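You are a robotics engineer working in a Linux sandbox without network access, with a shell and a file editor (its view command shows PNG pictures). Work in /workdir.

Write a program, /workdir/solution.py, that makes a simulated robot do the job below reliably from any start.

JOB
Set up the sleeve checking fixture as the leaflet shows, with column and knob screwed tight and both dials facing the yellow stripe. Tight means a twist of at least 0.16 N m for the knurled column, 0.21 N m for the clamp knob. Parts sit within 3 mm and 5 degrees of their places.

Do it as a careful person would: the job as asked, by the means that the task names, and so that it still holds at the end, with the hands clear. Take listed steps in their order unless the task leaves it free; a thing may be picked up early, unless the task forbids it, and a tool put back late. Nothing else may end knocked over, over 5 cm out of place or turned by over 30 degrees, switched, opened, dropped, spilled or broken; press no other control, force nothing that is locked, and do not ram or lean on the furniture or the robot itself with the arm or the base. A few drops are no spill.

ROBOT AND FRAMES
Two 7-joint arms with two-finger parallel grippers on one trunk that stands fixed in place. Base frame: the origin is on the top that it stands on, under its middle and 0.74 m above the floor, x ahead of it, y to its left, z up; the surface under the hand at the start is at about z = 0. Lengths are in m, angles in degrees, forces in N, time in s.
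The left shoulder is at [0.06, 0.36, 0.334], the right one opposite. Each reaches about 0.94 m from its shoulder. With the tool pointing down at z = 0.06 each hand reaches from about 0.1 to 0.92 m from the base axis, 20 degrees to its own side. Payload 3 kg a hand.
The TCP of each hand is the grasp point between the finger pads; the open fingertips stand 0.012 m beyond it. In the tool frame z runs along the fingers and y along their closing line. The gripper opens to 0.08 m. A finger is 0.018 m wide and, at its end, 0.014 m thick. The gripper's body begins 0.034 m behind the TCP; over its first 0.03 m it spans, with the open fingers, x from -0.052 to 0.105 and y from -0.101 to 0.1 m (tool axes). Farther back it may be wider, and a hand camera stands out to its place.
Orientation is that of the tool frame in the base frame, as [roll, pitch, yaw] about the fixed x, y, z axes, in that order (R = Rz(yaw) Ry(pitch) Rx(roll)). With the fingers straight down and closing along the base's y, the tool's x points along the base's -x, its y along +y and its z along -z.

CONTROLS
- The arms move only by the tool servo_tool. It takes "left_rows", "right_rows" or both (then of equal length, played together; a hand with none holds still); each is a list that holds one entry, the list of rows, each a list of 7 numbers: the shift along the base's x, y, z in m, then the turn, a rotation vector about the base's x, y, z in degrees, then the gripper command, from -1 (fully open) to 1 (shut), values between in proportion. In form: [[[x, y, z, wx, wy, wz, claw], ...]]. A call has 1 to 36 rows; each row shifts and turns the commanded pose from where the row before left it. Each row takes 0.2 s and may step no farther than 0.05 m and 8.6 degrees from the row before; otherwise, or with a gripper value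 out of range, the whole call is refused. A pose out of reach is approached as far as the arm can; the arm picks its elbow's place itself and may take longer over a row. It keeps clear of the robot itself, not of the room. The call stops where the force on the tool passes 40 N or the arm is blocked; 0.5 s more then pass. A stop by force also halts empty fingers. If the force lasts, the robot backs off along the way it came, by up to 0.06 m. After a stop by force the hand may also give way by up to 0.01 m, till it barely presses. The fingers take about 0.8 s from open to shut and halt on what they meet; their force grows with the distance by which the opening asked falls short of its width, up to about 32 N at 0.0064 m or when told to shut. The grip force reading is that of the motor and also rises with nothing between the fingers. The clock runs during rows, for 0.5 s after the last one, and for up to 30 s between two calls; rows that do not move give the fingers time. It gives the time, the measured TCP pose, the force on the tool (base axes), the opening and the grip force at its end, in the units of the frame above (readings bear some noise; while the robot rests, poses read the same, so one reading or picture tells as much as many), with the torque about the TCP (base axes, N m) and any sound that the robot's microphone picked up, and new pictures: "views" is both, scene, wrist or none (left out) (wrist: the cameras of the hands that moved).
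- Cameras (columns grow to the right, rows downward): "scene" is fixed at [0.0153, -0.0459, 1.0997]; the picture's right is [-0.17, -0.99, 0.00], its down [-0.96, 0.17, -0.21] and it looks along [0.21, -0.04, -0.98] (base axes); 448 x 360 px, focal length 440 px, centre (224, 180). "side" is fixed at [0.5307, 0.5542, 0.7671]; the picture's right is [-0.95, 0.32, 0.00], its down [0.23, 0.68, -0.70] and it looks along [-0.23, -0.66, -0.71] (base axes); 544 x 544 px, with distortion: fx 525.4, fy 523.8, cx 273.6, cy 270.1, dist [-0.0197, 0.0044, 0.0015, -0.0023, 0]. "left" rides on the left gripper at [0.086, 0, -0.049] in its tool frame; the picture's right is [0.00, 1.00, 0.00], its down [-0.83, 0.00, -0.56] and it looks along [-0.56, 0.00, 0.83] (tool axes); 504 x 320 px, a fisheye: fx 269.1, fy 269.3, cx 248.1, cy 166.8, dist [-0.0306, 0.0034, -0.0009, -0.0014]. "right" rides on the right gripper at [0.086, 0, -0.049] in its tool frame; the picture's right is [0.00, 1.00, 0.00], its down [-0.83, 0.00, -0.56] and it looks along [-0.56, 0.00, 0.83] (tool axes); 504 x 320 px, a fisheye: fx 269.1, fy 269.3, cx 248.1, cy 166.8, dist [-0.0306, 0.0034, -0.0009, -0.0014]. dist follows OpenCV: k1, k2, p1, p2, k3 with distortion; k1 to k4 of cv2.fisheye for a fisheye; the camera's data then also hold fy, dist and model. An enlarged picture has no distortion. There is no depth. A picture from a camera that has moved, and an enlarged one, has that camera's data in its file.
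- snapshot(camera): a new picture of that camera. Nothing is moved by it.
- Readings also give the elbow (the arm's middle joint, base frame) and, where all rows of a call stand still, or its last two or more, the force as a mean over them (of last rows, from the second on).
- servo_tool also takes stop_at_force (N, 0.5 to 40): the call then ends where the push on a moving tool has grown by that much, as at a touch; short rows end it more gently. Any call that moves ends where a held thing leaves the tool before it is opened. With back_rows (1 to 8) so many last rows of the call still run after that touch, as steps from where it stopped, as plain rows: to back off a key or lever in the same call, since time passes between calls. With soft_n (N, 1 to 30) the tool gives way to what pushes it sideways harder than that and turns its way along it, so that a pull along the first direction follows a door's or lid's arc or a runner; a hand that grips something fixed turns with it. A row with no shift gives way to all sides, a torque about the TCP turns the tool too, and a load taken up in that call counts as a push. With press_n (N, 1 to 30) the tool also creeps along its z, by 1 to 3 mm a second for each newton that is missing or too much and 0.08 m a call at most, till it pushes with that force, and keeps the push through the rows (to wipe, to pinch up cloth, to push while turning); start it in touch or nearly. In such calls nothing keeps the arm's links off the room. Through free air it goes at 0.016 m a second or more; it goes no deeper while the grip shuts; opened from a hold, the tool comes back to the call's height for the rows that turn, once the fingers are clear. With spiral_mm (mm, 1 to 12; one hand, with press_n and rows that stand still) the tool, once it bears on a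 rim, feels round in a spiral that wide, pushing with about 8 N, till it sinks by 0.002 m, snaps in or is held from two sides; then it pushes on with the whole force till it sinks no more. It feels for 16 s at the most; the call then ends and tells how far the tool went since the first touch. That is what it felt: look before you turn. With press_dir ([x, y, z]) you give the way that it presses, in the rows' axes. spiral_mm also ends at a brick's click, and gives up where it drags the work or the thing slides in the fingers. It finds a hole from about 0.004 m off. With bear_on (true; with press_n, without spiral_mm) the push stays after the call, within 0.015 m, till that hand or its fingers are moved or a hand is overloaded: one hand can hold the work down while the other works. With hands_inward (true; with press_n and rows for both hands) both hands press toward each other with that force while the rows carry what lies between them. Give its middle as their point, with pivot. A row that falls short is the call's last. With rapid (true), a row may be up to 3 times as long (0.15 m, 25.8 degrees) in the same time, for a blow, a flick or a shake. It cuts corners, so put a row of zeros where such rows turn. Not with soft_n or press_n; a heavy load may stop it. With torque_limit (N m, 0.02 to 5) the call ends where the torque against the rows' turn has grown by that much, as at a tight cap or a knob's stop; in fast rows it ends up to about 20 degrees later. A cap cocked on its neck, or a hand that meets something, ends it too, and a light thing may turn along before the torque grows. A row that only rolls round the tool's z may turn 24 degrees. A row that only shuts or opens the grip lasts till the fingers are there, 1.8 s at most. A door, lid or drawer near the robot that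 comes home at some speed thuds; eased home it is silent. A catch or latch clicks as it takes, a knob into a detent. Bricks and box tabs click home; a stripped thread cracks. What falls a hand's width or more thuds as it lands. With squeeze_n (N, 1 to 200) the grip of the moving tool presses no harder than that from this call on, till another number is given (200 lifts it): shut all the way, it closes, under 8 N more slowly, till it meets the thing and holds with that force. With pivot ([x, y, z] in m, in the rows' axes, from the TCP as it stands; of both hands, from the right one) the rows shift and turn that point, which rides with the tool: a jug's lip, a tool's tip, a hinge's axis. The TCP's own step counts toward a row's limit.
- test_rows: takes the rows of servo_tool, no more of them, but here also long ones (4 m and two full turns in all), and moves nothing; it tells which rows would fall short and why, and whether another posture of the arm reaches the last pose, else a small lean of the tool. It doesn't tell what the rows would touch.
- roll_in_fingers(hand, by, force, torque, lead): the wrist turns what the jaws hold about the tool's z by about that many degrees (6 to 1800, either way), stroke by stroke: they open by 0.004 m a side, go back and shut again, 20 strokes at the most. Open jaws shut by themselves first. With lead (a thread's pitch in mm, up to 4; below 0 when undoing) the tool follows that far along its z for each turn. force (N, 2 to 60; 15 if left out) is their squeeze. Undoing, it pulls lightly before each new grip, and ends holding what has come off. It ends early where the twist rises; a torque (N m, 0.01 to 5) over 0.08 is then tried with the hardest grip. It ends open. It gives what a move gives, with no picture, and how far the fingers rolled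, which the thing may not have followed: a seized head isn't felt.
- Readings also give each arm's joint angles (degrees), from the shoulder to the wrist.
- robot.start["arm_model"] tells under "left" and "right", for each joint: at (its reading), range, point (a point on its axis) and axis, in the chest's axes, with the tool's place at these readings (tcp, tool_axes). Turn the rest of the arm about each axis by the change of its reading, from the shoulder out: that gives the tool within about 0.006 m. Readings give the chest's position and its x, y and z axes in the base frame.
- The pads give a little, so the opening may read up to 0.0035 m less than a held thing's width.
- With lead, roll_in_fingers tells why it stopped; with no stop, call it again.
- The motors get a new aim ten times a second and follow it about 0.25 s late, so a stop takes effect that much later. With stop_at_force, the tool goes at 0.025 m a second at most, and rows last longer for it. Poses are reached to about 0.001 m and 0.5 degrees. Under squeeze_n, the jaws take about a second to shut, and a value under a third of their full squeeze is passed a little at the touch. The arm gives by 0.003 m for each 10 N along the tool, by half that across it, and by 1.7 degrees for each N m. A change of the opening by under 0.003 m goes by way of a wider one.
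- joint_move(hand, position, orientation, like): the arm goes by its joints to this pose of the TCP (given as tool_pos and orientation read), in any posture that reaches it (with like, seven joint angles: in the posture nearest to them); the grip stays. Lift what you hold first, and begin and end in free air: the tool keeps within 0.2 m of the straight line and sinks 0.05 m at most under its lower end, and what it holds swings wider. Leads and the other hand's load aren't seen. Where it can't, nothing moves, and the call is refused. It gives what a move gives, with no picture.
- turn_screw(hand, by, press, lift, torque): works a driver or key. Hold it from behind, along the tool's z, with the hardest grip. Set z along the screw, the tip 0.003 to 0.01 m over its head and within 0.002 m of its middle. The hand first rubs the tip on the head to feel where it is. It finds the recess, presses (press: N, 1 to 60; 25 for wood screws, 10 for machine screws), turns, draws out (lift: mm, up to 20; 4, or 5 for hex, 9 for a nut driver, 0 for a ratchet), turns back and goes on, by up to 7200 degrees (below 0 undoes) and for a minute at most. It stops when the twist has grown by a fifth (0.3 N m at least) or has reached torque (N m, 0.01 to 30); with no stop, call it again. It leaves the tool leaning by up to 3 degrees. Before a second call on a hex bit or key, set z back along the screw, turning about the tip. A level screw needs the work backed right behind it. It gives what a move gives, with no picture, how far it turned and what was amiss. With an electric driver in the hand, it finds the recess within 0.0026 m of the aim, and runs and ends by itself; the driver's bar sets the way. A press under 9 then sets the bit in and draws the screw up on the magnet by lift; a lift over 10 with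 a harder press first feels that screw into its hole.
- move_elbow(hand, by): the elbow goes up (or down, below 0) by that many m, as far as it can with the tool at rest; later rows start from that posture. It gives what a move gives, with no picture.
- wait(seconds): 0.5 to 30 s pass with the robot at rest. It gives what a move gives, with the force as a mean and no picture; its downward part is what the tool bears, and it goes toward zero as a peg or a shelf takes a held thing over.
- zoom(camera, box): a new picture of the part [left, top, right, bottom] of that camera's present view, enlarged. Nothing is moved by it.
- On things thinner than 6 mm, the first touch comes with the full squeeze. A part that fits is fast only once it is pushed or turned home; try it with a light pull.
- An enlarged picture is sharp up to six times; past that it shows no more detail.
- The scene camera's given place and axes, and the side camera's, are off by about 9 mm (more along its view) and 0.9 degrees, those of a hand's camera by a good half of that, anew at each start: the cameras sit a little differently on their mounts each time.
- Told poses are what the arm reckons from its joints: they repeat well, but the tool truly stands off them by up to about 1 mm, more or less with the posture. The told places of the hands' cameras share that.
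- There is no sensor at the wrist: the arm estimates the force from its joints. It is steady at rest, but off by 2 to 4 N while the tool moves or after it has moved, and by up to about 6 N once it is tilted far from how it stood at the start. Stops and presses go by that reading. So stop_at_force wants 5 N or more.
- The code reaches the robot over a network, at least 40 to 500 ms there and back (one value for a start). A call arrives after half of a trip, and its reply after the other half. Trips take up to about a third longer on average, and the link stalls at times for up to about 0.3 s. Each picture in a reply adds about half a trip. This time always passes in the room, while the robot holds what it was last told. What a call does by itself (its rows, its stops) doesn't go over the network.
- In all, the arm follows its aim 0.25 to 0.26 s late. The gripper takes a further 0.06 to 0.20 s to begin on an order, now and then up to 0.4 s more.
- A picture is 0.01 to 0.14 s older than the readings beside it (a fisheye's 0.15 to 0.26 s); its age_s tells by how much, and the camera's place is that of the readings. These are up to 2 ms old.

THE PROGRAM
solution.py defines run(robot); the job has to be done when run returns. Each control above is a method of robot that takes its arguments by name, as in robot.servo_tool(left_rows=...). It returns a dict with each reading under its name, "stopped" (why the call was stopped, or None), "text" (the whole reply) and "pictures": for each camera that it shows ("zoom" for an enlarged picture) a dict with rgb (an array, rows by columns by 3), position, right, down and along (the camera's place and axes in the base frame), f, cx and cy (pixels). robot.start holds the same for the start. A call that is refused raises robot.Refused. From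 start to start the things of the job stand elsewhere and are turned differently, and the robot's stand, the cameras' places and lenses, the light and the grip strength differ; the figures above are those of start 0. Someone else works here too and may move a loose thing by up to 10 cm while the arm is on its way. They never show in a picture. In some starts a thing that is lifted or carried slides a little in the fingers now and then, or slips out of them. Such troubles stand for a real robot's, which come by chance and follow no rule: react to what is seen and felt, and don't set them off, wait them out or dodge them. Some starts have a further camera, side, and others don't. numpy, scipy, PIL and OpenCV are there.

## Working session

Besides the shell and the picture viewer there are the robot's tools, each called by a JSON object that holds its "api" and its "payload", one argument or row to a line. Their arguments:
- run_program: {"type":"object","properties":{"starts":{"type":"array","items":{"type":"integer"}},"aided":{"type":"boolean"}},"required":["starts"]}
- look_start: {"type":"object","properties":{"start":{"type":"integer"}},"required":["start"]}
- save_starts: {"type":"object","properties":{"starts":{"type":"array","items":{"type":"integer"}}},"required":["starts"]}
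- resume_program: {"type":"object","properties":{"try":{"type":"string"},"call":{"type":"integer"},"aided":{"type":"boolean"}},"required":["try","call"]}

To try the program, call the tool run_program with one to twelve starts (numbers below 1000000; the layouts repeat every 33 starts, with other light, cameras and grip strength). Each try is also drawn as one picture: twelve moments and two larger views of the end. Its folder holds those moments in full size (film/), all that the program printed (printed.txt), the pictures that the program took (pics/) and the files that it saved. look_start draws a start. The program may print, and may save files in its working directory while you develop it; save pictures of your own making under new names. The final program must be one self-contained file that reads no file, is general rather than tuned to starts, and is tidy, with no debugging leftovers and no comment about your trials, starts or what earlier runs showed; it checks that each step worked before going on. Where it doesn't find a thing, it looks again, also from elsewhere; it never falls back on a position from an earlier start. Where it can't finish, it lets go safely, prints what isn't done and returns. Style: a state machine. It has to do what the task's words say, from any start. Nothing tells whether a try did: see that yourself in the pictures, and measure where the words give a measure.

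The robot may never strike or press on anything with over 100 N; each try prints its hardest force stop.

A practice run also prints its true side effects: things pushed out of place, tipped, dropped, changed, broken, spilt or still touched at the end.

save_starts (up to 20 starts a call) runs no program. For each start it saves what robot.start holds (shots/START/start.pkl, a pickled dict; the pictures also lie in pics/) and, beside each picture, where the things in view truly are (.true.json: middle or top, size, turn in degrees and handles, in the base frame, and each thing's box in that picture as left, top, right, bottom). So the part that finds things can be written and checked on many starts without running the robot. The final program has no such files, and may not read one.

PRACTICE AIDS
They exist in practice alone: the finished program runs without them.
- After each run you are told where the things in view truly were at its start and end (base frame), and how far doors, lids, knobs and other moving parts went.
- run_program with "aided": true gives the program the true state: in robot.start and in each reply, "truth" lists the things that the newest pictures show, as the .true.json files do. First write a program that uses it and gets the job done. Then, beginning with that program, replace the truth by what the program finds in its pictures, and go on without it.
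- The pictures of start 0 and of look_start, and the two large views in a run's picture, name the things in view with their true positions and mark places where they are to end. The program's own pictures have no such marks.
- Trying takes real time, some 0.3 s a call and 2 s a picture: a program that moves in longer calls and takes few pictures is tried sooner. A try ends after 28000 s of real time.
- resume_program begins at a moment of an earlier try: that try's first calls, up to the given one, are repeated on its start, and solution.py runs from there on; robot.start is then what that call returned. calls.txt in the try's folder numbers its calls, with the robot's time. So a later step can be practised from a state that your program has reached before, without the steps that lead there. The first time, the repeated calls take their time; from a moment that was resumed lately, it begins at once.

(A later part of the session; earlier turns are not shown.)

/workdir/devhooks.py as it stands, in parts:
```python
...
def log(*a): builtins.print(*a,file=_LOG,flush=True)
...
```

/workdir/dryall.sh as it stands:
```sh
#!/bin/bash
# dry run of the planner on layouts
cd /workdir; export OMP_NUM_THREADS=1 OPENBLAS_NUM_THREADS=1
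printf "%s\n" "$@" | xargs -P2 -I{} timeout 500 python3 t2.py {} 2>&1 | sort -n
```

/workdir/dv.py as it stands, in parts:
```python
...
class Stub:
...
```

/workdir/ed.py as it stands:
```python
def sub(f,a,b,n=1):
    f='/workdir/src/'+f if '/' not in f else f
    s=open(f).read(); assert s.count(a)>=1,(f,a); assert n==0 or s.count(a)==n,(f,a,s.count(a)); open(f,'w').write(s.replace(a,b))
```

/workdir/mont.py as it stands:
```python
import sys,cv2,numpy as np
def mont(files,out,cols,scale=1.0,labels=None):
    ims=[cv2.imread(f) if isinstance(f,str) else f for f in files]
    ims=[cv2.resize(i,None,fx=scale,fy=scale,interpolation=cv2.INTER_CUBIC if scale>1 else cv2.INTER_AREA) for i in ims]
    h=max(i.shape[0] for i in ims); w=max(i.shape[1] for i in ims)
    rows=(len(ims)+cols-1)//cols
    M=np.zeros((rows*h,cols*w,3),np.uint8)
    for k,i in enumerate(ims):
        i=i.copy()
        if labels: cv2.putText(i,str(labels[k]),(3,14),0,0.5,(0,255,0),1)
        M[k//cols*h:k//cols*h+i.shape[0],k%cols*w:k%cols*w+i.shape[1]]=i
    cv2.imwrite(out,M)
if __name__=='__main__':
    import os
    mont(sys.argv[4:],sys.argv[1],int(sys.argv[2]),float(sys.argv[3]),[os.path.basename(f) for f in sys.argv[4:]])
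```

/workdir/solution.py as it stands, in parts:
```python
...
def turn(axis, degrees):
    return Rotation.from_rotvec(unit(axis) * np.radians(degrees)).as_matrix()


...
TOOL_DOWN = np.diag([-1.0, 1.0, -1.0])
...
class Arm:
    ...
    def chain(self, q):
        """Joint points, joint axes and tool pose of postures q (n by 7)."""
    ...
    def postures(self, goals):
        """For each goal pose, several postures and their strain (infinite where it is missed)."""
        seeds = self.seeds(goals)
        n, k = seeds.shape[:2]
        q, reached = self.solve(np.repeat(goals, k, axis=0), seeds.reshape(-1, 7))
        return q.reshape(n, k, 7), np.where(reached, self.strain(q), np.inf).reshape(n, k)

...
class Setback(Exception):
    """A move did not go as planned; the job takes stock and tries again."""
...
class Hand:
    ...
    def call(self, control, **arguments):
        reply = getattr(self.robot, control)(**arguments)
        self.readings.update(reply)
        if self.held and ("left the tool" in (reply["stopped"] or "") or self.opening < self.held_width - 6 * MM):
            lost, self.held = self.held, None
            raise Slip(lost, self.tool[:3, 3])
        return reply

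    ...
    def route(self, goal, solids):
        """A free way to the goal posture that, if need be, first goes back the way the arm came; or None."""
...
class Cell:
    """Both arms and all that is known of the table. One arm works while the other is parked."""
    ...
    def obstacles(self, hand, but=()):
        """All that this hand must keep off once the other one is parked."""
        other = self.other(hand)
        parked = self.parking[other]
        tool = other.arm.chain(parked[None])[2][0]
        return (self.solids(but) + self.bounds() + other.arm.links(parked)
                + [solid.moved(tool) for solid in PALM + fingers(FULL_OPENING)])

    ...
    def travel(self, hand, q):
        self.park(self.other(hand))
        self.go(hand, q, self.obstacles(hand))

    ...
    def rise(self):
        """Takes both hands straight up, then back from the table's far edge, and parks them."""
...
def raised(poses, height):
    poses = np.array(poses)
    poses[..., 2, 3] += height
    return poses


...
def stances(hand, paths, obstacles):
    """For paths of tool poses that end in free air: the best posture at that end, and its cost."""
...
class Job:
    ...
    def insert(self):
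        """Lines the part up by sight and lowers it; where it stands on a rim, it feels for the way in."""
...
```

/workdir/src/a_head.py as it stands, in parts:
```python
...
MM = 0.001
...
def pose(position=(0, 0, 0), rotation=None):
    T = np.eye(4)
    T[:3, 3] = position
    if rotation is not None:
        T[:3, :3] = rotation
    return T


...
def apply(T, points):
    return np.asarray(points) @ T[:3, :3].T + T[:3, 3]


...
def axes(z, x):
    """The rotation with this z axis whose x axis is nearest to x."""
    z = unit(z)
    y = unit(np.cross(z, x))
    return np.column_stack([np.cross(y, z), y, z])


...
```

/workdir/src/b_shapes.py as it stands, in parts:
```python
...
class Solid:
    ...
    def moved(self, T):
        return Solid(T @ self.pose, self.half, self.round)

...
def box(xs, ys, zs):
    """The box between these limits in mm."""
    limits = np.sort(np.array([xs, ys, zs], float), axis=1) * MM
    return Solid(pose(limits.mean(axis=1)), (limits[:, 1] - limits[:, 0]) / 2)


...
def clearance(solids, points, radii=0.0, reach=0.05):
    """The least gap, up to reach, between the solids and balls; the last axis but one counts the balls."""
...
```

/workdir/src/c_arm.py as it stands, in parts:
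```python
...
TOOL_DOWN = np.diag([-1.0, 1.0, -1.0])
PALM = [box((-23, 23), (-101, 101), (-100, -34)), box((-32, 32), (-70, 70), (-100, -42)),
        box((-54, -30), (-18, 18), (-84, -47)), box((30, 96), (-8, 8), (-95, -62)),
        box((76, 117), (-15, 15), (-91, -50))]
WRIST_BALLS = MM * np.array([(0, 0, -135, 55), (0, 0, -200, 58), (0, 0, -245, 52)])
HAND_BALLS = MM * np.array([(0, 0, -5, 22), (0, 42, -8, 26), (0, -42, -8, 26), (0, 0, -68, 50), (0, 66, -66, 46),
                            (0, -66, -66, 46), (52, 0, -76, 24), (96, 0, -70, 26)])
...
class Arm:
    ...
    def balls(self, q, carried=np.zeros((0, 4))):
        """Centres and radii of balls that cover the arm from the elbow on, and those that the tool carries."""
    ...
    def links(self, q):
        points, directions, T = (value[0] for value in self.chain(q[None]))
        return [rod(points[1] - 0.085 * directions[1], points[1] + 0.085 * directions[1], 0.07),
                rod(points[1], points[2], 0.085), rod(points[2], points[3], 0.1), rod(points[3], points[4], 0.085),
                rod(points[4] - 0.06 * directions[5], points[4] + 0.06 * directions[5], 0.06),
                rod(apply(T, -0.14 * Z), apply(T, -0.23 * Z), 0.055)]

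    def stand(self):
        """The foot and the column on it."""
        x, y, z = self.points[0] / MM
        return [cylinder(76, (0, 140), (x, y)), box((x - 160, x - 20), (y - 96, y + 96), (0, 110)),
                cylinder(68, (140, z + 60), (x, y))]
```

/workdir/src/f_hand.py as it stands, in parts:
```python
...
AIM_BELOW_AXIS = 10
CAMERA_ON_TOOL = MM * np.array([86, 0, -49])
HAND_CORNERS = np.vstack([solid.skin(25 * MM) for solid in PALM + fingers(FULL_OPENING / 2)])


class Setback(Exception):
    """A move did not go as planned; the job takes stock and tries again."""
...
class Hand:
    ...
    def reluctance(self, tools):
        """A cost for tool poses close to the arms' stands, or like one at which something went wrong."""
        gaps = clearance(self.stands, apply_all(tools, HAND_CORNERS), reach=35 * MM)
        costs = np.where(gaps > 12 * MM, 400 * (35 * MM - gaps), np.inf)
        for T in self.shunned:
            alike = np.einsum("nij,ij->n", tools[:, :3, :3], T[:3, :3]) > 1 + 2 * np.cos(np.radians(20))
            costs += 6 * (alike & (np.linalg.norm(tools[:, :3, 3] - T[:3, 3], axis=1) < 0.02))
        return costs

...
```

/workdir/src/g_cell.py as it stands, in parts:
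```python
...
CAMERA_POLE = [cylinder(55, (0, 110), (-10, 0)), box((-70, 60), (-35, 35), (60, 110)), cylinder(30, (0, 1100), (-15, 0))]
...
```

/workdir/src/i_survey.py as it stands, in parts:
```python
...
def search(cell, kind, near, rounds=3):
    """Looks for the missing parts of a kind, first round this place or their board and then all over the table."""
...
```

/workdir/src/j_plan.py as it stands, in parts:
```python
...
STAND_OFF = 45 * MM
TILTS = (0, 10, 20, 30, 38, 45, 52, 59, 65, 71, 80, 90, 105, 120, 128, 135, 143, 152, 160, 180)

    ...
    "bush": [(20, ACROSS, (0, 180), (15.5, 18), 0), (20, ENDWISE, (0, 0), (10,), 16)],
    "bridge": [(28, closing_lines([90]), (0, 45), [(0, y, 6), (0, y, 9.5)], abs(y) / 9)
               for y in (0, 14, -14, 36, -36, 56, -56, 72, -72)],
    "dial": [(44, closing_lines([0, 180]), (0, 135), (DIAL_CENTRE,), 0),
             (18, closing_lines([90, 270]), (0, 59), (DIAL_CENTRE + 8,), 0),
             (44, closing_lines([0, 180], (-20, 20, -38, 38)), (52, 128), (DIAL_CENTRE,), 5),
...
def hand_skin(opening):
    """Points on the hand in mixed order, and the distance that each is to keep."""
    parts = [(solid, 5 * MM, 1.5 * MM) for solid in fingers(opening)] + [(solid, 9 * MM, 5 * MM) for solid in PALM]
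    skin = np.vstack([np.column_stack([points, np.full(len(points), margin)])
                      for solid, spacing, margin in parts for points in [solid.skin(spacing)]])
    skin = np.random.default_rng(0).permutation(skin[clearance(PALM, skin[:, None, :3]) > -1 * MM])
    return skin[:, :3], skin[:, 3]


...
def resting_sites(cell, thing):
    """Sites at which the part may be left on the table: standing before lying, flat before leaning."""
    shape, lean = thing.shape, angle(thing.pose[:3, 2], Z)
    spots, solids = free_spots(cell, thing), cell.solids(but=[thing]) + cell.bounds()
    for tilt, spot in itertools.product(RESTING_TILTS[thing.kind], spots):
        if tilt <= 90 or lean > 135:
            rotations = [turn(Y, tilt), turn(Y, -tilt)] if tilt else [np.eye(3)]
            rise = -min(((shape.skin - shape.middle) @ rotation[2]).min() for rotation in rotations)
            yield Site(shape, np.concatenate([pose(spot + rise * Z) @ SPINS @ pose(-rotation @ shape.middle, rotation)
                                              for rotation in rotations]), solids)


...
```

```bash
cd /workdir; grep -B1 "blocked\|passed its limit" runs/028_start0/trace.txt | cut -c1-290; grep -h "blocked\|passed its limit" runs/027_start4/trace.txt | cut -c1-420;  grep -B12 "passed its limit" runs/027_start4/log.txt | cut -c1-200 | head -30
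```

```text
103.1 left joint_move {'position': [0.27, 0.457, 0.296], 'orientation': [180.0, -52.0, -180.0]} -> [0.2704, 0.4564, 0.2957] [-179.6, -51.6, 179.9] F [0.7, -1.6, -2.7] [-0.05, 0.34, 0.04] gap 0.0205 q [-11.4, -19.3, -2.6, 146.6, -11.4, 103.4, -10.8] 
106.3 left joint_move {'position': [0.49, 0.43, 0.24], 'orientation': [180.0, -65.0, -180.0]} -> [0.474, 0.4304, 0.2445] [-180.0, -64.8, -179.8] F [2.0, -1.7, -2.4] [0.0, 0.23, 0.08] gap 0.0205 q [-5.2, 26.1, -1.3, 101.6, -6.0, 116.8, -5.9] stopped (left hand): the arm was blocked (hand on
--
110.5 left joint_move {'position': [0.187, 0.402, 0.372], 'orientation': [-180.0, -54.0, -180.0]} -> [0.187, 0.4019, 0.3716] [-179.6, -54.1, 179.8] F [0.4, -0.7, -1.9] [-0.06, 0.19, -0.04] gap 0.0205 q [-8.8, -40.3, 1.3, 152.0, -6.5, 122.0, -8.8] 
114.2 left joint_move {'position': [0.49, 0.43, 0.24], 'orientation': [180.0, -72.0, -180.0]} -> [0.4644, 0.4301, 0.263] [-179.3, -71.1, 179.5] F [1.9, -1.3, -3.0] [-0.01, 0.38, 0.02] gap 0.0205 q [-6.3, 27.3, 0.2, 99.4, -6.8, 124.0, -5.9] stopped (left hand): the arm was blocked (hand on 
--
124.3 left joint_move {'position': [0.25, 0.448, 0.513], 'orientation': [179.0, -68.0, -179.0]} -> [0.2499, 0.4481, 0.5131] [178.4, -67.4, -178.7] F [0.4, -1.7, -3.4] [-0.03, 0.46, -0.04] gap 0.0205 q [-6.9, -21.5, -2.4, 121.8, -16.6, 145.8, -16.0] 
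126.7 left joint_move {'position': [0.49, 0.43, 0.24], 'orientation': [180.0, -80.0, -180.0]} -> [0.4701, 0.4362, 0.3002] [179.2, -78.8, -179.5] F [1.2, -1.3, -2.0] [-0.04, 0.19, 0.02] gap 0.0205 q [-5.1, 30.6, -1.1, 92.1, -8.9, 135.6, -8.0] stopped (left hand): the force on the tool passe
1860.3 right servo_tool {'press_n': 10, 'spiral_mm': 4, 'press_dir': [0, 0, -1], 'sum': [0.0, 0.0, 0.0, 0.0, 0.0, 0.0], 'n': 1, 'claw': 1.0} -> [0.3409, -0.2061, 0.0745] [179.8, -0.2, 75.1] F [-1.3, 0.1, 6.2] [0.03, -0.01, 0.13] gap 0.0194 q [-51.4, 8.0, 69.3, 167.5, -38.4, 11.9, -199.6] stopped in row 1 (right hand): the force on the tool passed its limit at 40 N (the readings are from after the stop); the commanded
  examine pillar 0.66 [0.324 0.183 0.05 ] -> [0.3247 0.1829 0.0504] tilt 0 [122, 123] [122, 123] False | truth err [-0.3 -0.1  0.4] tilt 0 yaw -98.0
PLAN pillar t=1798 real=934 cpu=139
TAKE pillar t=1798 real=934 cpu=140
    plan right tilt 0 cost 3.7 open 8.0 to_seat True pad [ 0.  0. 65.] leave [ 0.3399 -0.2054  0.074 ]
    shift pillar [ 0.2  0.6 -0.3] 0.58 124
    closed 19.4 [-0.4 -1.2  1.8]
CARRY pillar t=1820 real=947 cpu=140
    hold pillar [1.1 0.1 0.9] [ 0.  -0.3 -0. ] 0.6 125 19.4
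INSERT pillar t=1845 real=970 cpu=143
    hold pillar [ 0.4  0.1 -0.2] [0.  0.1 0. ] 0.58 126 19.4
    shift base [0.5 0.  0.2] 0.45 126
    down 2.6 drop -0.0 True [0.2 0. ] [-0.8  2.1 -0.5]
      stop 1860.3 servo_tool {'press_n': 10, 'spiral_mm': 4, 'press_dir': [0, 0, -1], 'sum': [0.0, 0.0, 0.0, 0.0, 0.0, 0.0], 'n': 1, 'claw': 1.0} stopped in row 1 (right hand): the force on the tool p
    spiral 0.2 [1.  1.3]  the force on the tool passed its limit at 40 N (the readings are from after the
```

```bash
cd /workdir
cat > tmp/e1.py <<'E'
from ed import sub
sub('src/c_arm.py','''PALM = [box((-23, 23), (-101, 101), (-100, -34)), box((-32, 32), (-70, 70), (-100, -42)),
        box((-54, -30), (-18, 18), (-84, -47)), box((30, 96), (-8, 8), (-95, -62)),
        box((76, 117), (-15, 15), (-91, -50))]''','''CAMERA_ON_TOOL = MM * np.array([86, 0, -49])
PALM = [box((-23, 23), (-93, 93), (-100, -34)), box((-23, 23), (-101, 101), (-100, -41)),
        box((-32, 32), (-70, 70), (-100, -42)), box((-54, -30), (-18, 18), (-84, -47)),
        box((30, 96), (-8, 8), (-95, -62)),
        box((-15, 15), (-9.5, 17), (-38, -8.5)).moved(pose(CAMERA_ON_TOOL, axes((-0.56, 0, 0.83), Y)))]''')
sub('src/f_hand.py','''CAMERA_ON_TOOL = MM * np.array([86, 0, -49])
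''','')
sub('src/f_hand.py','np.where(gaps > 12 * MM, 400 * (35 * MM - gaps), np.inf)','np.where(gaps > 22 * MM, 500 * (35 * MM - gaps), np.inf)')
sub('src/j_plan.py','(solid, 9 * MM, 5 * MM) for solid in PALM','(solid, 9 * MM, 4 * MM) for solid in PALM')
sub('src/j_plan.py','TILTS = (0, 10, 20, 30, 38, 45, 52, 59, 65, 71, 80, 90, 105, 120, 128, 135, 143, 152, 160, 180)','TILTS = (0, 10, 20, 30, 36, 42, 48, 54, 60, 66, 72, 80, 90, 105, 120, 128, 135, 143, 152, 160, 180)')
sub('src/j_plan.py','(0, 59), (DIAL','(0, 60), (DIAL')
sub('src/j_plan.py','(0, 45), [(0, y, 6)','(0, 48), [(0, y, 6)')
sub('src/j_plan.py','''for rotation in rotations]), solids)''','''for rotation in rotations]), solids, drop=3 * MM * bool(tilt))''')
E
python3 tmp/e1.py 2>&1 || PYTHONPATH=.:$PYTHONPATH python3 tmp/e1.py; export PYTHONPATH=.:$PYTHONPATH; time ./dryall.sh 2 3 7 8 9 11 14 15 17 18 23 24 26 28 29 31 32 | cut -c1-420
```

```text
2 but but but spi col>TABLE/30 col pil sle/-30 bri/-36 FAIL(washer@[0.5, -0.313, 0.004] for washer 15s) kno bus/30:9s bus dia/-72:c20 dia/-20 turn:135 turn:150 [49s]
3 but but but/-36 spi/36:7s col pil sle bri/20 FAIL(washer@[0.051, -0.075, 0.004] for washer 6s) kno bus/-20 bus/36:12s dia/-72 dia/-72 turn:45 turn:45 [49s]
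7 but but>TABLE/120 but/54:c22 but>TABLE/-72 but>TABLE/-66 but>TABLE/-66 but>TABLE/-66 but>TABLE/-66 but>TABLE/-66 but>TABLE/-66 but>TABLE/-66 but>TABLE/-66 but>TABLE/-66 but>TABLE/-66 but>TABLE/-66 but>TABLE/-66 but>TABLE/-66 State.GIVE_UP turn:FAIL turn:FAIL [38s]
8 but but but spi>TABLE/120:5s spi/60:c18 col pil sle FAIL(bridge@[0.216, -0.106, 0.008] for bridge 0s) FAIL(washer@[0.155, -0.281, 0.004] for washer 5s) kno bus bus/30:11s dia>TABLE/120 dia/90 dia/-54 turn:-134 turn:149 [43s]
9 FAIL(button@[0.28, 0.047, 0.004] for button 1s) but but/20:6s spi>TABLE/-60:5s spi/-48 col>TABLE/-10 col pil sle bri was kno>TABLE/30 kno bus/42 bus FAIL(dial@[0.486, -0.096, 0.017] for dial 7s) dia/-80 turn:0 turn:45 [43s]
11 but>TABLE/-72 but but>TABLE/-66 but>TABLE/-66 but>TABLE/-66 but>TABLE/-66 but>TABLE/-66 but>TABLE/-66 but>TABLE/-66 but>TABLE/-66 but>TABLE/-66 but>TABLE/-66 but>TABLE/-66 but>TABLE/-66 but>TABLE/-66 but>TABLE/-66 State.GIVE_UP turn:FAIL turn:FAIL [70s]
14 but but but/-30 spi/30 col pil sle/20 bri was kno bus bus/20:11s FAIL(dial@[0.188, -0.032, 0.024] for dial 4s) dia/-54:5s turn:0 turn:45 [38s]
15 but but/-10 but/-36:11s spi/-36 col pil sle bri was kno>TABLE/42 kno bus bus dia>TABLE/90:c22 dia/-66 dia/-42 turn:-134 turn:30 [34s]
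17 but>TABLE/-60:8s but/60:c18 but but spi col>TABLE/-36 col pil sle/54:c19 bri/36 was/-10 kno bus bus FAIL(dial@[0.354, -0.265, 0.013] for dial 2s) dia/-48 turn:0 turn:45 [29s]
18 but but but/10 spi col dia>TABLE/-48 pil sle/-10 FAIL(bridge@[0.214, -0.31, 0.011] for bridge 0s) was kno bus bus/-36 dia>TABLE/-72:c22:10s dia/-72 dia/-48 turn:45 turn:30 [27s]
23 but/-36:5s but/-30:8s but spi col>TABLE/-42 col pil/10 sle/-42 bri was kno bus bus dia/-66 FAIL(dial@[0.423, -0.186, 0.014] for dial 6s) turn:-134 turn:0 [34s]
24 but but but spi col>TABLE/42 col pil sle bri FAIL(washer@[0.046, 0.452, 0.007] for washer 1s) FAIL(dial@[0.457, -0.124, 0.009] for knob 3s) kno bus bus dia/-54 missing-dial turn:-134 turn:0 [20s]
26 but but but spi/30 col pil/20 sle FAIL(bridge@[0.206, -0.073, 0.006] for bridge 10s) was/10 kno bus bus/-10 dia/-72:c19 dia/-48 turn:-149 turn:45 [32s]
28 but but/-36 but/-36:12s spi col>TABLE/36 col pil sle bri was kno bus FAIL(bush@[0.171, 0.381, 0.01] for bush 5s) dia/-90:c19 dia>TABLE/-105 dia/-80 turn:45 turn:-179 [42s]
29 but but but spi/-10 col pil sle bri was kno bus bus/54 dia/-54:c19 dia/-42 turn:45 turn:0 [21s]
31 FAIL(button@[0.448, -0.168, 0.008] for button 0s) but but spi col FAIL(washer@[0.161, -0.424, 0.012] for pillar 1s) pil/60 sle/-20 bri/20 missing-washer kno bus bus dia/-60:c19 dia/80:c18 turn:135 turn:-134 [17s]
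32 but but FAIL(button@[0.209, 0.295, 0.008] for button 1s) spi col pil sle bri was FAIL(knob@[0.172, -0.36, 0.011] for knob 2s) bus bus dia/-80 FAIL(dial@[0.181, -0.442, 0.018] for dial 0s) turn:-134 turn:0 [15s]
real	5m14.472s
user	10m12.197s
sys	0m4.106s
```

```bash
cd /workdir; export PYTHONPATH=.:$PYTHONPATH; cat > tmp/exp2.py <<'E'

def run(robot):
    c=Cell(robot); c.rise(); hand=c.hands[1]
    c.bounds=lambda:[box((700,1200),(-1000,1000),(0,1200)),box((500,1200),(-360,100),(0,300))]
    def swing(q):
        goal=hand.arm.chain(q[None])[2][0]; o=Rotation.from_matrix(goal[:3,:3]).as_euler('xyz',degrees=True)
        try: r=hand.call('joint_move',hand=hand.name,position=goal[:3,3].tolist(),orientation=o.tolist(),like=np.degrees(q).tolist())
        except robot.Refused as e: log('  REFUSED',np.degrees(hand.posture).round().tolist(),np.degrees(q).round().tolist(),str(e)[:60]); return False
        if np.abs(hand.posture-q).max()>0.15 or r['stopped']: log('  off',np.degrees(hand.posture).round().tolist(),np.degrees(q).round().tolist(),r['stopped'])
        return True
    def follow(route):
        along=np.linspace(0,1,9)[:,None]; ahead=list(route); hand.trail+=[hand.posture,*route[:-1]]; n=0
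        while ahead and n<30:
            start=hand.posture; n+=1
            path=hand.arm.chain(start+along*(ahead[0]-start))[2][:,:3,3]
            off=np.linalg.norm(path-(path[0]+along*(path[-1]-path[0])),axis=1).max()
            if off>0.12 or path[:,2].min()<path[[0,-1],2].min()-0.03: ahead.insert(0,(start+ahead[0])/2)
            elif swing(ahead[0]): ahead.pop(0)
            elif np.abs(ahead[0]-start).max()<0.25: raise Setback('stuck')
            else: ahead.insert(0,(start+ahead[0])/2)
    hand.follow=follow
    log(np.degrees(hand.arm.low).round(),np.degrees(hand.arm.high).round())
    q0=np.radians([-39.9,-9.2,48.1,152.6,163.2,-19.9,56.3])
    T=pose((0.554,-0.129,0.233),Rotation.from_euler('xyz',[125,-24,131],degrees=True).as_matrix())
    qs,st=hand.arm.postures(T[None]); log(np.degrees(qs[0]).round()[np.isfinite(st[0])],st.round(1))
    goals=[q0,qs[0,st[0].argmin()]]
    rnd=np.random.default_rng(0)
    while len(goals)<150:
        T=pose((rnd.uniform(.1,.5),rnd.uniform(-.6,.2),rnd.uniform(.19,.28)),turn(Z,rnd.uniform(0,360))@turn(Y,rnd.choice([0,0,20,45,60,80,-20,-40]))@TOOL_DOWN)
        q,cost=stances(hand,[raised(T,-0.1)[None],T[None]],c.obstacles(hand))
        if np.isfinite(cost[0]): goals.append(q[0])
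    for k,q in enumerate(goals):
        try: c.travel(hand,q)
        except Setback as e: log(k,'FAIL',e,np.degrees(hand.posture).round().tolist(),np.degrees(q).round().tolist())
E
cat src/*.py devhooks.py tmp/exp2.py > solution.py
```

```text
(no output)
```

{"api": "run_program", "payload": {
  "starts": [4],
  "aided": true
}}

```text
start 4: the program ran to its end; ended at 966 s after 342 calls; force stops 0; side effects: none; picture: runs/029_start4/film.png
truly, at the start (base frame, m): rest button middle [0.476, 0.204, 0.012], turned 136.0 degrees; rest button middle [0.45, 0.052, 0.012], turned -84.0 degrees; rest button middle [0.119, 0.254, 0.012], turned 59.0 degrees; centring spigot middle [0.477, -0.123, 0.017], turned -147.0 degrees; guide pillar middle [0.325, 0.183, 0.05], turned -98.0 degrees; master sleeve middle [0.543, -0.44, 0.015], turned -95.0 degrees; gauge bridge middle [0.185, -0.207, 0.01], turned -61.0 degrees; thick washer middle [0.315, -0.257, 0.01], turned 54.0 degrees; stem bush middle [0.492, 0.253, 0.01], turned -86.0 degrees; dial gauge middle [0.375, -0.405, 0.017], turned -161.0 degrees; stem bush middle [0.215, -0.019, 0.01], turned 169.0 degrees; dial gauge middle [0.272, -0.494, 0.017], turned 7.0 degrees; knurled column middle [0.173, -0.583, 0.045], turned 65.0 degrees; clamp knob middle [0.422, -0.311, 0.018], turned -71.0 degrees; fixture leaflet middle [0.614, -0.13, 0.133], turned -90.0 degrees; gauge parts board middle [0.327, -0.414, 0.024], turned -91.0 degrees
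truly, at the end (base frame, m): rest button middle [0.476, 0.204, 0.012], turned 136.0 degrees; rest button middle [0.45, 0.052, 0.012], turned -84.0 degrees; rest button middle [0.119, 0.254, 0.012], turned 59.0 degrees; centring spigot middle [0.477, -0.123, 0.017], turned -147.0 degrees; guide pillar middle [0.325, 0.183, 0.05], turned -98.0 degrees; master sleeve middle [0.543, -0.44, 0.015], turned -95.0 degrees; gauge bridge middle [0.185, -0.207, 0.01], turned -61.0 degrees; thick washer middle [0.315, -0.257, 0.01], turned 54.0 degrees; stem bush middle [0.492, 0.253, 0.01], turned -86.0 degrees; dial gauge middle [0.375, -0.405, 0.017], turned -161.0 degrees; stem bush middle [0.215, -0.019, 0.01], turned 169.0 degrees; dial gauge middle [0.272, -0.494, 0.017], turned 7.0 degrees; knurled column middle [0.173, -0.583, 0.045], turned 65.0 degrees; clamp knob middle [0.422, -0.311, 0.018], turned -71.0 degrees; fixture leaflet middle [0.614, -0.13, 0.133], turned -90.0 degrees; gauge parts board middle [0.327, -0.414, 0.024], turned -91.0 degrees
```

```bash
cd /workdir; grep -v "^      " runs/029_start4/log.txt | sed 's/\.0//g' | cut -c1-150 | head -70
```

```text
[-164.  -99. -164.    6. -164.  -33. -209.] [164.  99. 164. 174. 164. 179. 119.]
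[[  22.    2.   -0.  140.  114.   33.  -20.]
 [  24.    2.   -2.  140.  114.   33.  -20.]
 [  22.    2.   -0.  140.  114.   33.  -20.]
 [  22.    2.   -0.  140.  114.   33.  -20.]
 [ 116.  -58. -106.  130. -131.   -1. -184.]
 [  24.    2.   -3.  140.  114.   33.  -20.]
 [  18.    2.    3.  140.  114.   33.  -20.]
 [  24.    2.   -2.  140.  114.   33.  -20.]
 [ -64.   58.   74.  130. -131.   -1. -183.]
 [ 116.  -58. -106.  130. -131.   -1. -184.]] [[inf 1.  1.  1.  1.  3.1 1.  1.  1.  2.2 3.1]]
1 FAIL no free way for the right arm [-37, -9, 47, 153, 161, -20, 60] [22, 2, -0, 140, 114, 33, -20]
  off [42, -1, 23, 146, 1, 114, 1] [65, -1, -0, 147, 1, 114, 1] None
  REFUSED [-37, 23, 78, 152, -114, -27, -128] [-53, 50, 80, 169, -112, -12, -162] it found no way there; nothing moved
  REFUSED [-45, 37, 79, 160, -114, -19, -144] [-53, 50, 80, 169, -112, -12, -162] it found no way there; nothing moved
  REFUSED [-45, 37, 79, 160, -114, -19, -144] [-49, 43, 79, 165, -113, -16, -153] it found no way there; nothing moved
30 FAIL stuck [-45, 37, 79, 160, -114, -19, -144] [-53, 50, 80, 169, -112, -12, -162]
  REFUSED [30, -29, 10, 167, -116, 27, -40] [77, 6, 1, 124, -0, 50, -114] it found no way there; nothing moved
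  REFUSED [51, -12, 7, 146, -58, 39, -77] [77, 6, 1, 124, -0, 50, -114] it found no way there; nothing moved
  REFUSED [58, -3, 10, 135, -28, 44, -96] [77, 6, 1, 124, -0, 50, -114] it found no way there; nothing moved
  REFUSED [61, 2, 12, 129, -15, 48, -104] [77, 6, 1, 124, -0, 50, -114] it found no way there; nothing moved
  REFUSED [61, 4, 14, 126, -8, 49, -108] [77, 6, 1, 124, -0, 50, -114] it found no way there; nothing moved
  REFUSED [61, 4, 14, 126, -8, 49, -108] [69, 5, 7, 125, -4, 50, -111] it found no way there; nothing moved
49 FAIL stuck [61, 4, 14, 126, -8, 49, -108] [77, 6, 1, 124, -0, 50, -114]
54 FAIL no free way for the right arm [7, -26, -4, 166, 93, 20, 63] [52, 11, -9, 138, -64, 91, -28]
56 FAIL no free way for the right arm [7, -30, 36, 160, -4, 40, 81] [-6, -12, 4, 168, 133, 63, 18]
  off [40, -4, 27, 146, -36, 73, -57] [49, -4, 18, 146, -37, 74, -56] None
  off [67, 4, 12, 130, -4, 66, -7] [78, 3, 2, 131, -4, 66, -7] None
  off [-29, -2, -13, 141, 19, 82, 19] [-43, -2, 1, 141, 20, 83, 18] None
93 FAIL no free way for the right arm [16, -23, -0, 153, -0, 50, -79] [-45, 67, 91, 168, -121, 40, 59]
  off [67, 6, -15, 131, 2, 43, 101] [76, 6, -24, 131, 3, 44, 100] None
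  REFUSED [40, -18, -1, 160, -1, 37, -173] [76, 12, -0, 125, 0, 43, 25] it found no way there; nothing moved
  REFUSED [55, -3, 3, 142, -0, 40, -74] [76, 12, -0, 125, 0, 43, 25] it found no way there; nothing moved
  REFUSED [59, 4, 8, 134, -1, 42, -24] [76, 12, -0, 125, 0, 43, 25] it found no way there; nothing moved
  REFUSED [62, 8, 9, 129, -2, 43, 1] [76, 12, -0, 125, 0, 43, 25] it found no way there; nothing moved
  REFUSED [64, 10, 10, 127, -2, 43, 14] [76, 12, -0, 125, 0, 43, 25] it found no way there; nothing moved
119 FAIL stuck [64, 10, 10, 127, -2, 43, 14] [76, 12, -0, 125, 0, 43, 25]
  REFUSED [24, -40, 5, 150, 3, 70, 48] [76, 14, -0, 122, 0, 44, 34] it found no way there; nothing moved
  REFUSED [48, -13, 4, 136, 2, 57, 41] [76, 14, -0, 122, 0, 44, 34] it found no way there; nothing moved
  off [53, 1, 11, 129, 1, 51, 38] [62, 1, 2, 129, 1, 50, 38] None
  REFUSED [53, 1, 11, 129, 1, 51, 38] [76, 14, -0, 122, 0, 44, 34] it found no way there; nothing moved
  REFUSED [65, 8, 5, 125, 0, 48, 36] [76, 14, -0, 122, 0, 44, 34] it found no way there; nothing moved
127 FAIL stuck [65, 8, 5, 125, 0, 48, 36] [76, 14, -0, 122, 0, 44, 34]
  off [122, -55, -63, 171, 91, 24, 27] [-39, 70, 68, 162, -110, -16, -175] None
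```

```bash
cd /workdir; export PYTHONPATH=.:$PYTHONPATH; cat > tmp/a1.py <<'E'
from dv import *
import re
c=Cell(Stub(4)); h=c.hands[1]; o=c.hands[0]
def info(q):
    q=np.radians(q); P,D,T=h.arm.chain(q[None]); b,r=h.arm.balls(q[None],HAND_BALLS)
    own=h.arm.links(q); pts=apply(T[0],HAND_CORNERS)
    return f"tcp {T[0][:3,3].round(2)} z {T[0][:3,2].round(1)} elbow {P[0,3].round(2)} wrist {P[0,4].round(2)} pole {clearance(CAMERA_POLE,b,r,1)[0]:.3f} other {clearance(o.arm.links(c.parking[o])+o.arm.stand(),b,r,1)[0]:.3f} ownstand {clearance(h.arm.stand(),b[:,3:],r[3:],1)[0]:.3f} hand-upper {clearance(own[:3],pts[None],0,1)[0]:.3f} hand-fore {clearance(own[3:4],pts[None],0,1)[0]:.3f}"
for q in ([77,6,1,124,0,50,-114],[69,5,7,125,-4,50,-111],[61,4,14,126,-8,49,-108],[76,12,0,125,0,43,25],[64,10,10,127,-2,43,14],[76,14,0,122,0,44,34],[65,8,5,125,0,48,36],[67,4,12,130,-4,66,-7],[67,6,-15,131,2,43,101],[-53,50,80,169,-112,-12,-162],[-49,43,79,165,-113,-16,-153],[-45,37,79,160,-114,-19,-144],[-39.9,-9.2,48.1,152.6,163.2,-19.9,56.3]): print(q,info(q))
Q=[]
for f in glob.glob('runs/02[3-9]*/trace.txt'):
    for l in open(f):
        m=re.search(r'right (joint_move|servo).* q (\[.*?\])',l)
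        if m: Q.append(eval(m.group(2))+[m.group(1)=='joint_move'])
Q=np.array(Q); J=Q[Q[:,7]>0,:7]; print(len(J))
b,r=h.arm.balls(np.radians(J),HAND_BALLS); g=clearance(CAMERA_POLE,b,r,1)
for k in np.argsort(g)[:6]: print('ok',J[k].round().tolist(),info(J[k]))
E
python3 tmp/a1.py | sed 's/  */ /g; s/\[ /[/g'
```

```text
[77, 6, 1, 124, 0, 50, -114] tcp [0.17 0.18 0.25] z [-0. 0. -1.] elbow [0.08 -0.25 0.64] wrist [0.16 0.09 0.46] pole 0.019 other -0.031 ownstand 0.205 hand-upper 0.331 hand-fore 0.004
[69, 5, 7, 125, -4, 50, -111] tcp [0.2 0.17 0.25] z [0. -0. -1.] elbow [0.09 -0.25 0.64] wrist [0.17 0.08 0.46] pole 0.032 other -0.012 ownstand 0.201 hand-upper 0.329 hand-fore 0.005
[61, 4, 14, 126, -8, 49, -108] tcp [0.21 0.16 0.26] z [0.1 0. -1. ] elbow [0.09 -0.26 0.64] wrist [0.18 0.08 0.46] pole 0.039 other -0.001 ownstand 0.196 hand-upper 0.330 hand-fore 0.004
[76, 12, 0, 125, 0, 43, 25] tcp [0.19 0.18 0.19] z [0. 0. -1.] elbow [0.1 -0.22 0.63] wrist [0.17 0.09 0.4 ] pole 0.033 other -0.019 ownstand 0.205 hand-upper 0.352 hand-fore 0.014
[64, 10, 10, 127, -2, 43, 14] tcp [0.21 0.17 0.2 ] z [-0. 0. -1.] elbow [0.11 -0.23 0.63] wrist [0.19 0.08 0.41] pole 0.048 other 0.007 ownstand 0.196 hand-upper 0.346 hand-fore 0.012
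[76, 14, 0, 122, 0, 44, 34] tcp [0.2 0.19 0.19] z [0. 0. -1.] elbow [0.1 -0.21 0.62] wrist [0.18 0.11 0.4 ] pole 0.035 other -0.030 ownstand 0.216 hand-upper 0.359 hand-fore 0.018
[65, 8, 5, 125, 0, 48, 36] tcp [0.25 0.15 0.23] z [-0. -0. -1.] elbow [0.11 -0.24 0.64] wrist [0.22 0.07 0.43] pole 0.070 other 0.022 ownstand 0.202 hand-upper 0.350 hand-fore 0.013
[67, 4, 12, 130, -4, 66, -7] tcp [0.15 0.08 0.21] z [-0. -0.3 -0.9] elbow [0.08 -0.26 0.64] wrist [0.15 0.07 0.44] pole 0.015 other 0.041 ownstand 0.182 hand-upper 0.282 hand-fore 0.017
[67, 6, -15, 131, 2, 43, 101] tcp [0.38 0.05 0.21] z [0. 0. -1.] elbow [0.12 -0.27 0.64] wrist [0.33 -0.01 0.42] pole 0.145 other 0.177 ownstand 0.179 hand-upper 0.334 hand-fore 0.006
[-53, 50, 80, 169, -112, -12, -162] tcp [0.11 -0.03 0.24] z [-0.4 0.8 -0.5] elbow [0.28 -0.51 0.53] wrist [0.24 -0.21 0.27] pole 0.054 other 0.225 ownstand 0.031 hand-upper 0.090 hand-fore 0.024
[-49, 43, 79, 165, -113, -16, -153] tcp [0.13 -0.02 0.23] z [-0.4 0.7 -0.5] elbow [0.27 -0.48 0.55] wrist [0.26 -0.2 0.28] pole 0.066 other 0.225 ownstand 0.048 hand-upper 0.085 hand-fore 0.020
[-45, 37, 79, 160, -114, -19, -144] tcp [0.15 -0.01 0.23] z [-0.4 0.7 -0.6] elbow [0.26 -0.45 0.58] wrist [0.29 -0.18 0.29] pole 0.080 other 0.215 ownstand 0.068 hand-upper 0.090 hand-fore 0.018
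[-39.9, -9.2, 48.1, 152.6, 163.2, -19.9, 56.3] tcp [0.36 -0.38 0.17] z [0.3 -0.2 -0.9] elbow [0.1 -0.32 0.65] wrist [0.39 -0.31 0.38] pole 0.197 other 0.419 ownstand 0.086 hand-upper 0.129 hand-fore 0.012
1592
ok [-96.0, -59.0, -2.0, 164.0, -6.0, 66.0, -155.0] tcp [0.01 -0.64 0.36] z [-0.1 -0.2 -1. ] elbow [0.08 -0.13 0.57] wrist [0.03 -0.52 0.55] pole 0.007 other 0.226 ownstand 0.062 hand-upper 0.128 hand-fore 0.015
ok [74.0, -27.0, -1.0, 158.0, 24.0, 54.0, 71.0] tcp [0.11 -0.01 0.26] z [-0.3 0.1 -0.9] elbow [0.04 -0.43 0.65] wrist [0.14 -0.1 0.47] pole 0.009 other 0.135 ownstand 0.063 hand-upper 0.154 hand-fore 0.006
ok [88.0, -21.0, -4.0, 160.0, -18.0, 78.0, -196.0] tcp [0.14 -0.14 0.21] z [0.2 -0.6 -0.8] elbow [0.06 -0.39 0.66] wrist [0.09 -0.08 0.42] pole 0.009 other 0.153 ownstand 0.051 hand-upper 0.110 hand-fore 0.022
ok [90.0, -21.0, -6.0, 160.0, -19.0, 78.0, -196.0] tcp [0.14 -0.14 0.21] z [0.2 -0.6 -0.8] elbow [0.07 -0.39 0.66] wrist [0.09 -0.08 0.42] pole 0.010 other 0.154 ownstand 0.051 hand-upper 0.110 hand-fore 0.022
ok [67.0, 4.0, 12.0, 130.0, -4.0, 66.0, -7.0] tcp [0.15 0.08 0.21] z [-0. -0.3 -0.9] elbow [0.08 -0.26 0.64] wrist [0.14 0.07 0.44] pole 0.011 other 0.039 ownstand 0.180 hand-upper 0.279 hand-fore 0.017
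ok [106.0, -35.0, -24.0, 163.0, -37.0, 86.0, -204.0] tcp [0.18 -0.15 0.24] z [0.4 -0.5 -0.8] elbow [0.12 -0.47 0.64] wrist [0.11 -0.12 0.45] pole 0.019 other 0.198 ownstand 0.039 hand-upper 0.063 hand-fore 0.027
```

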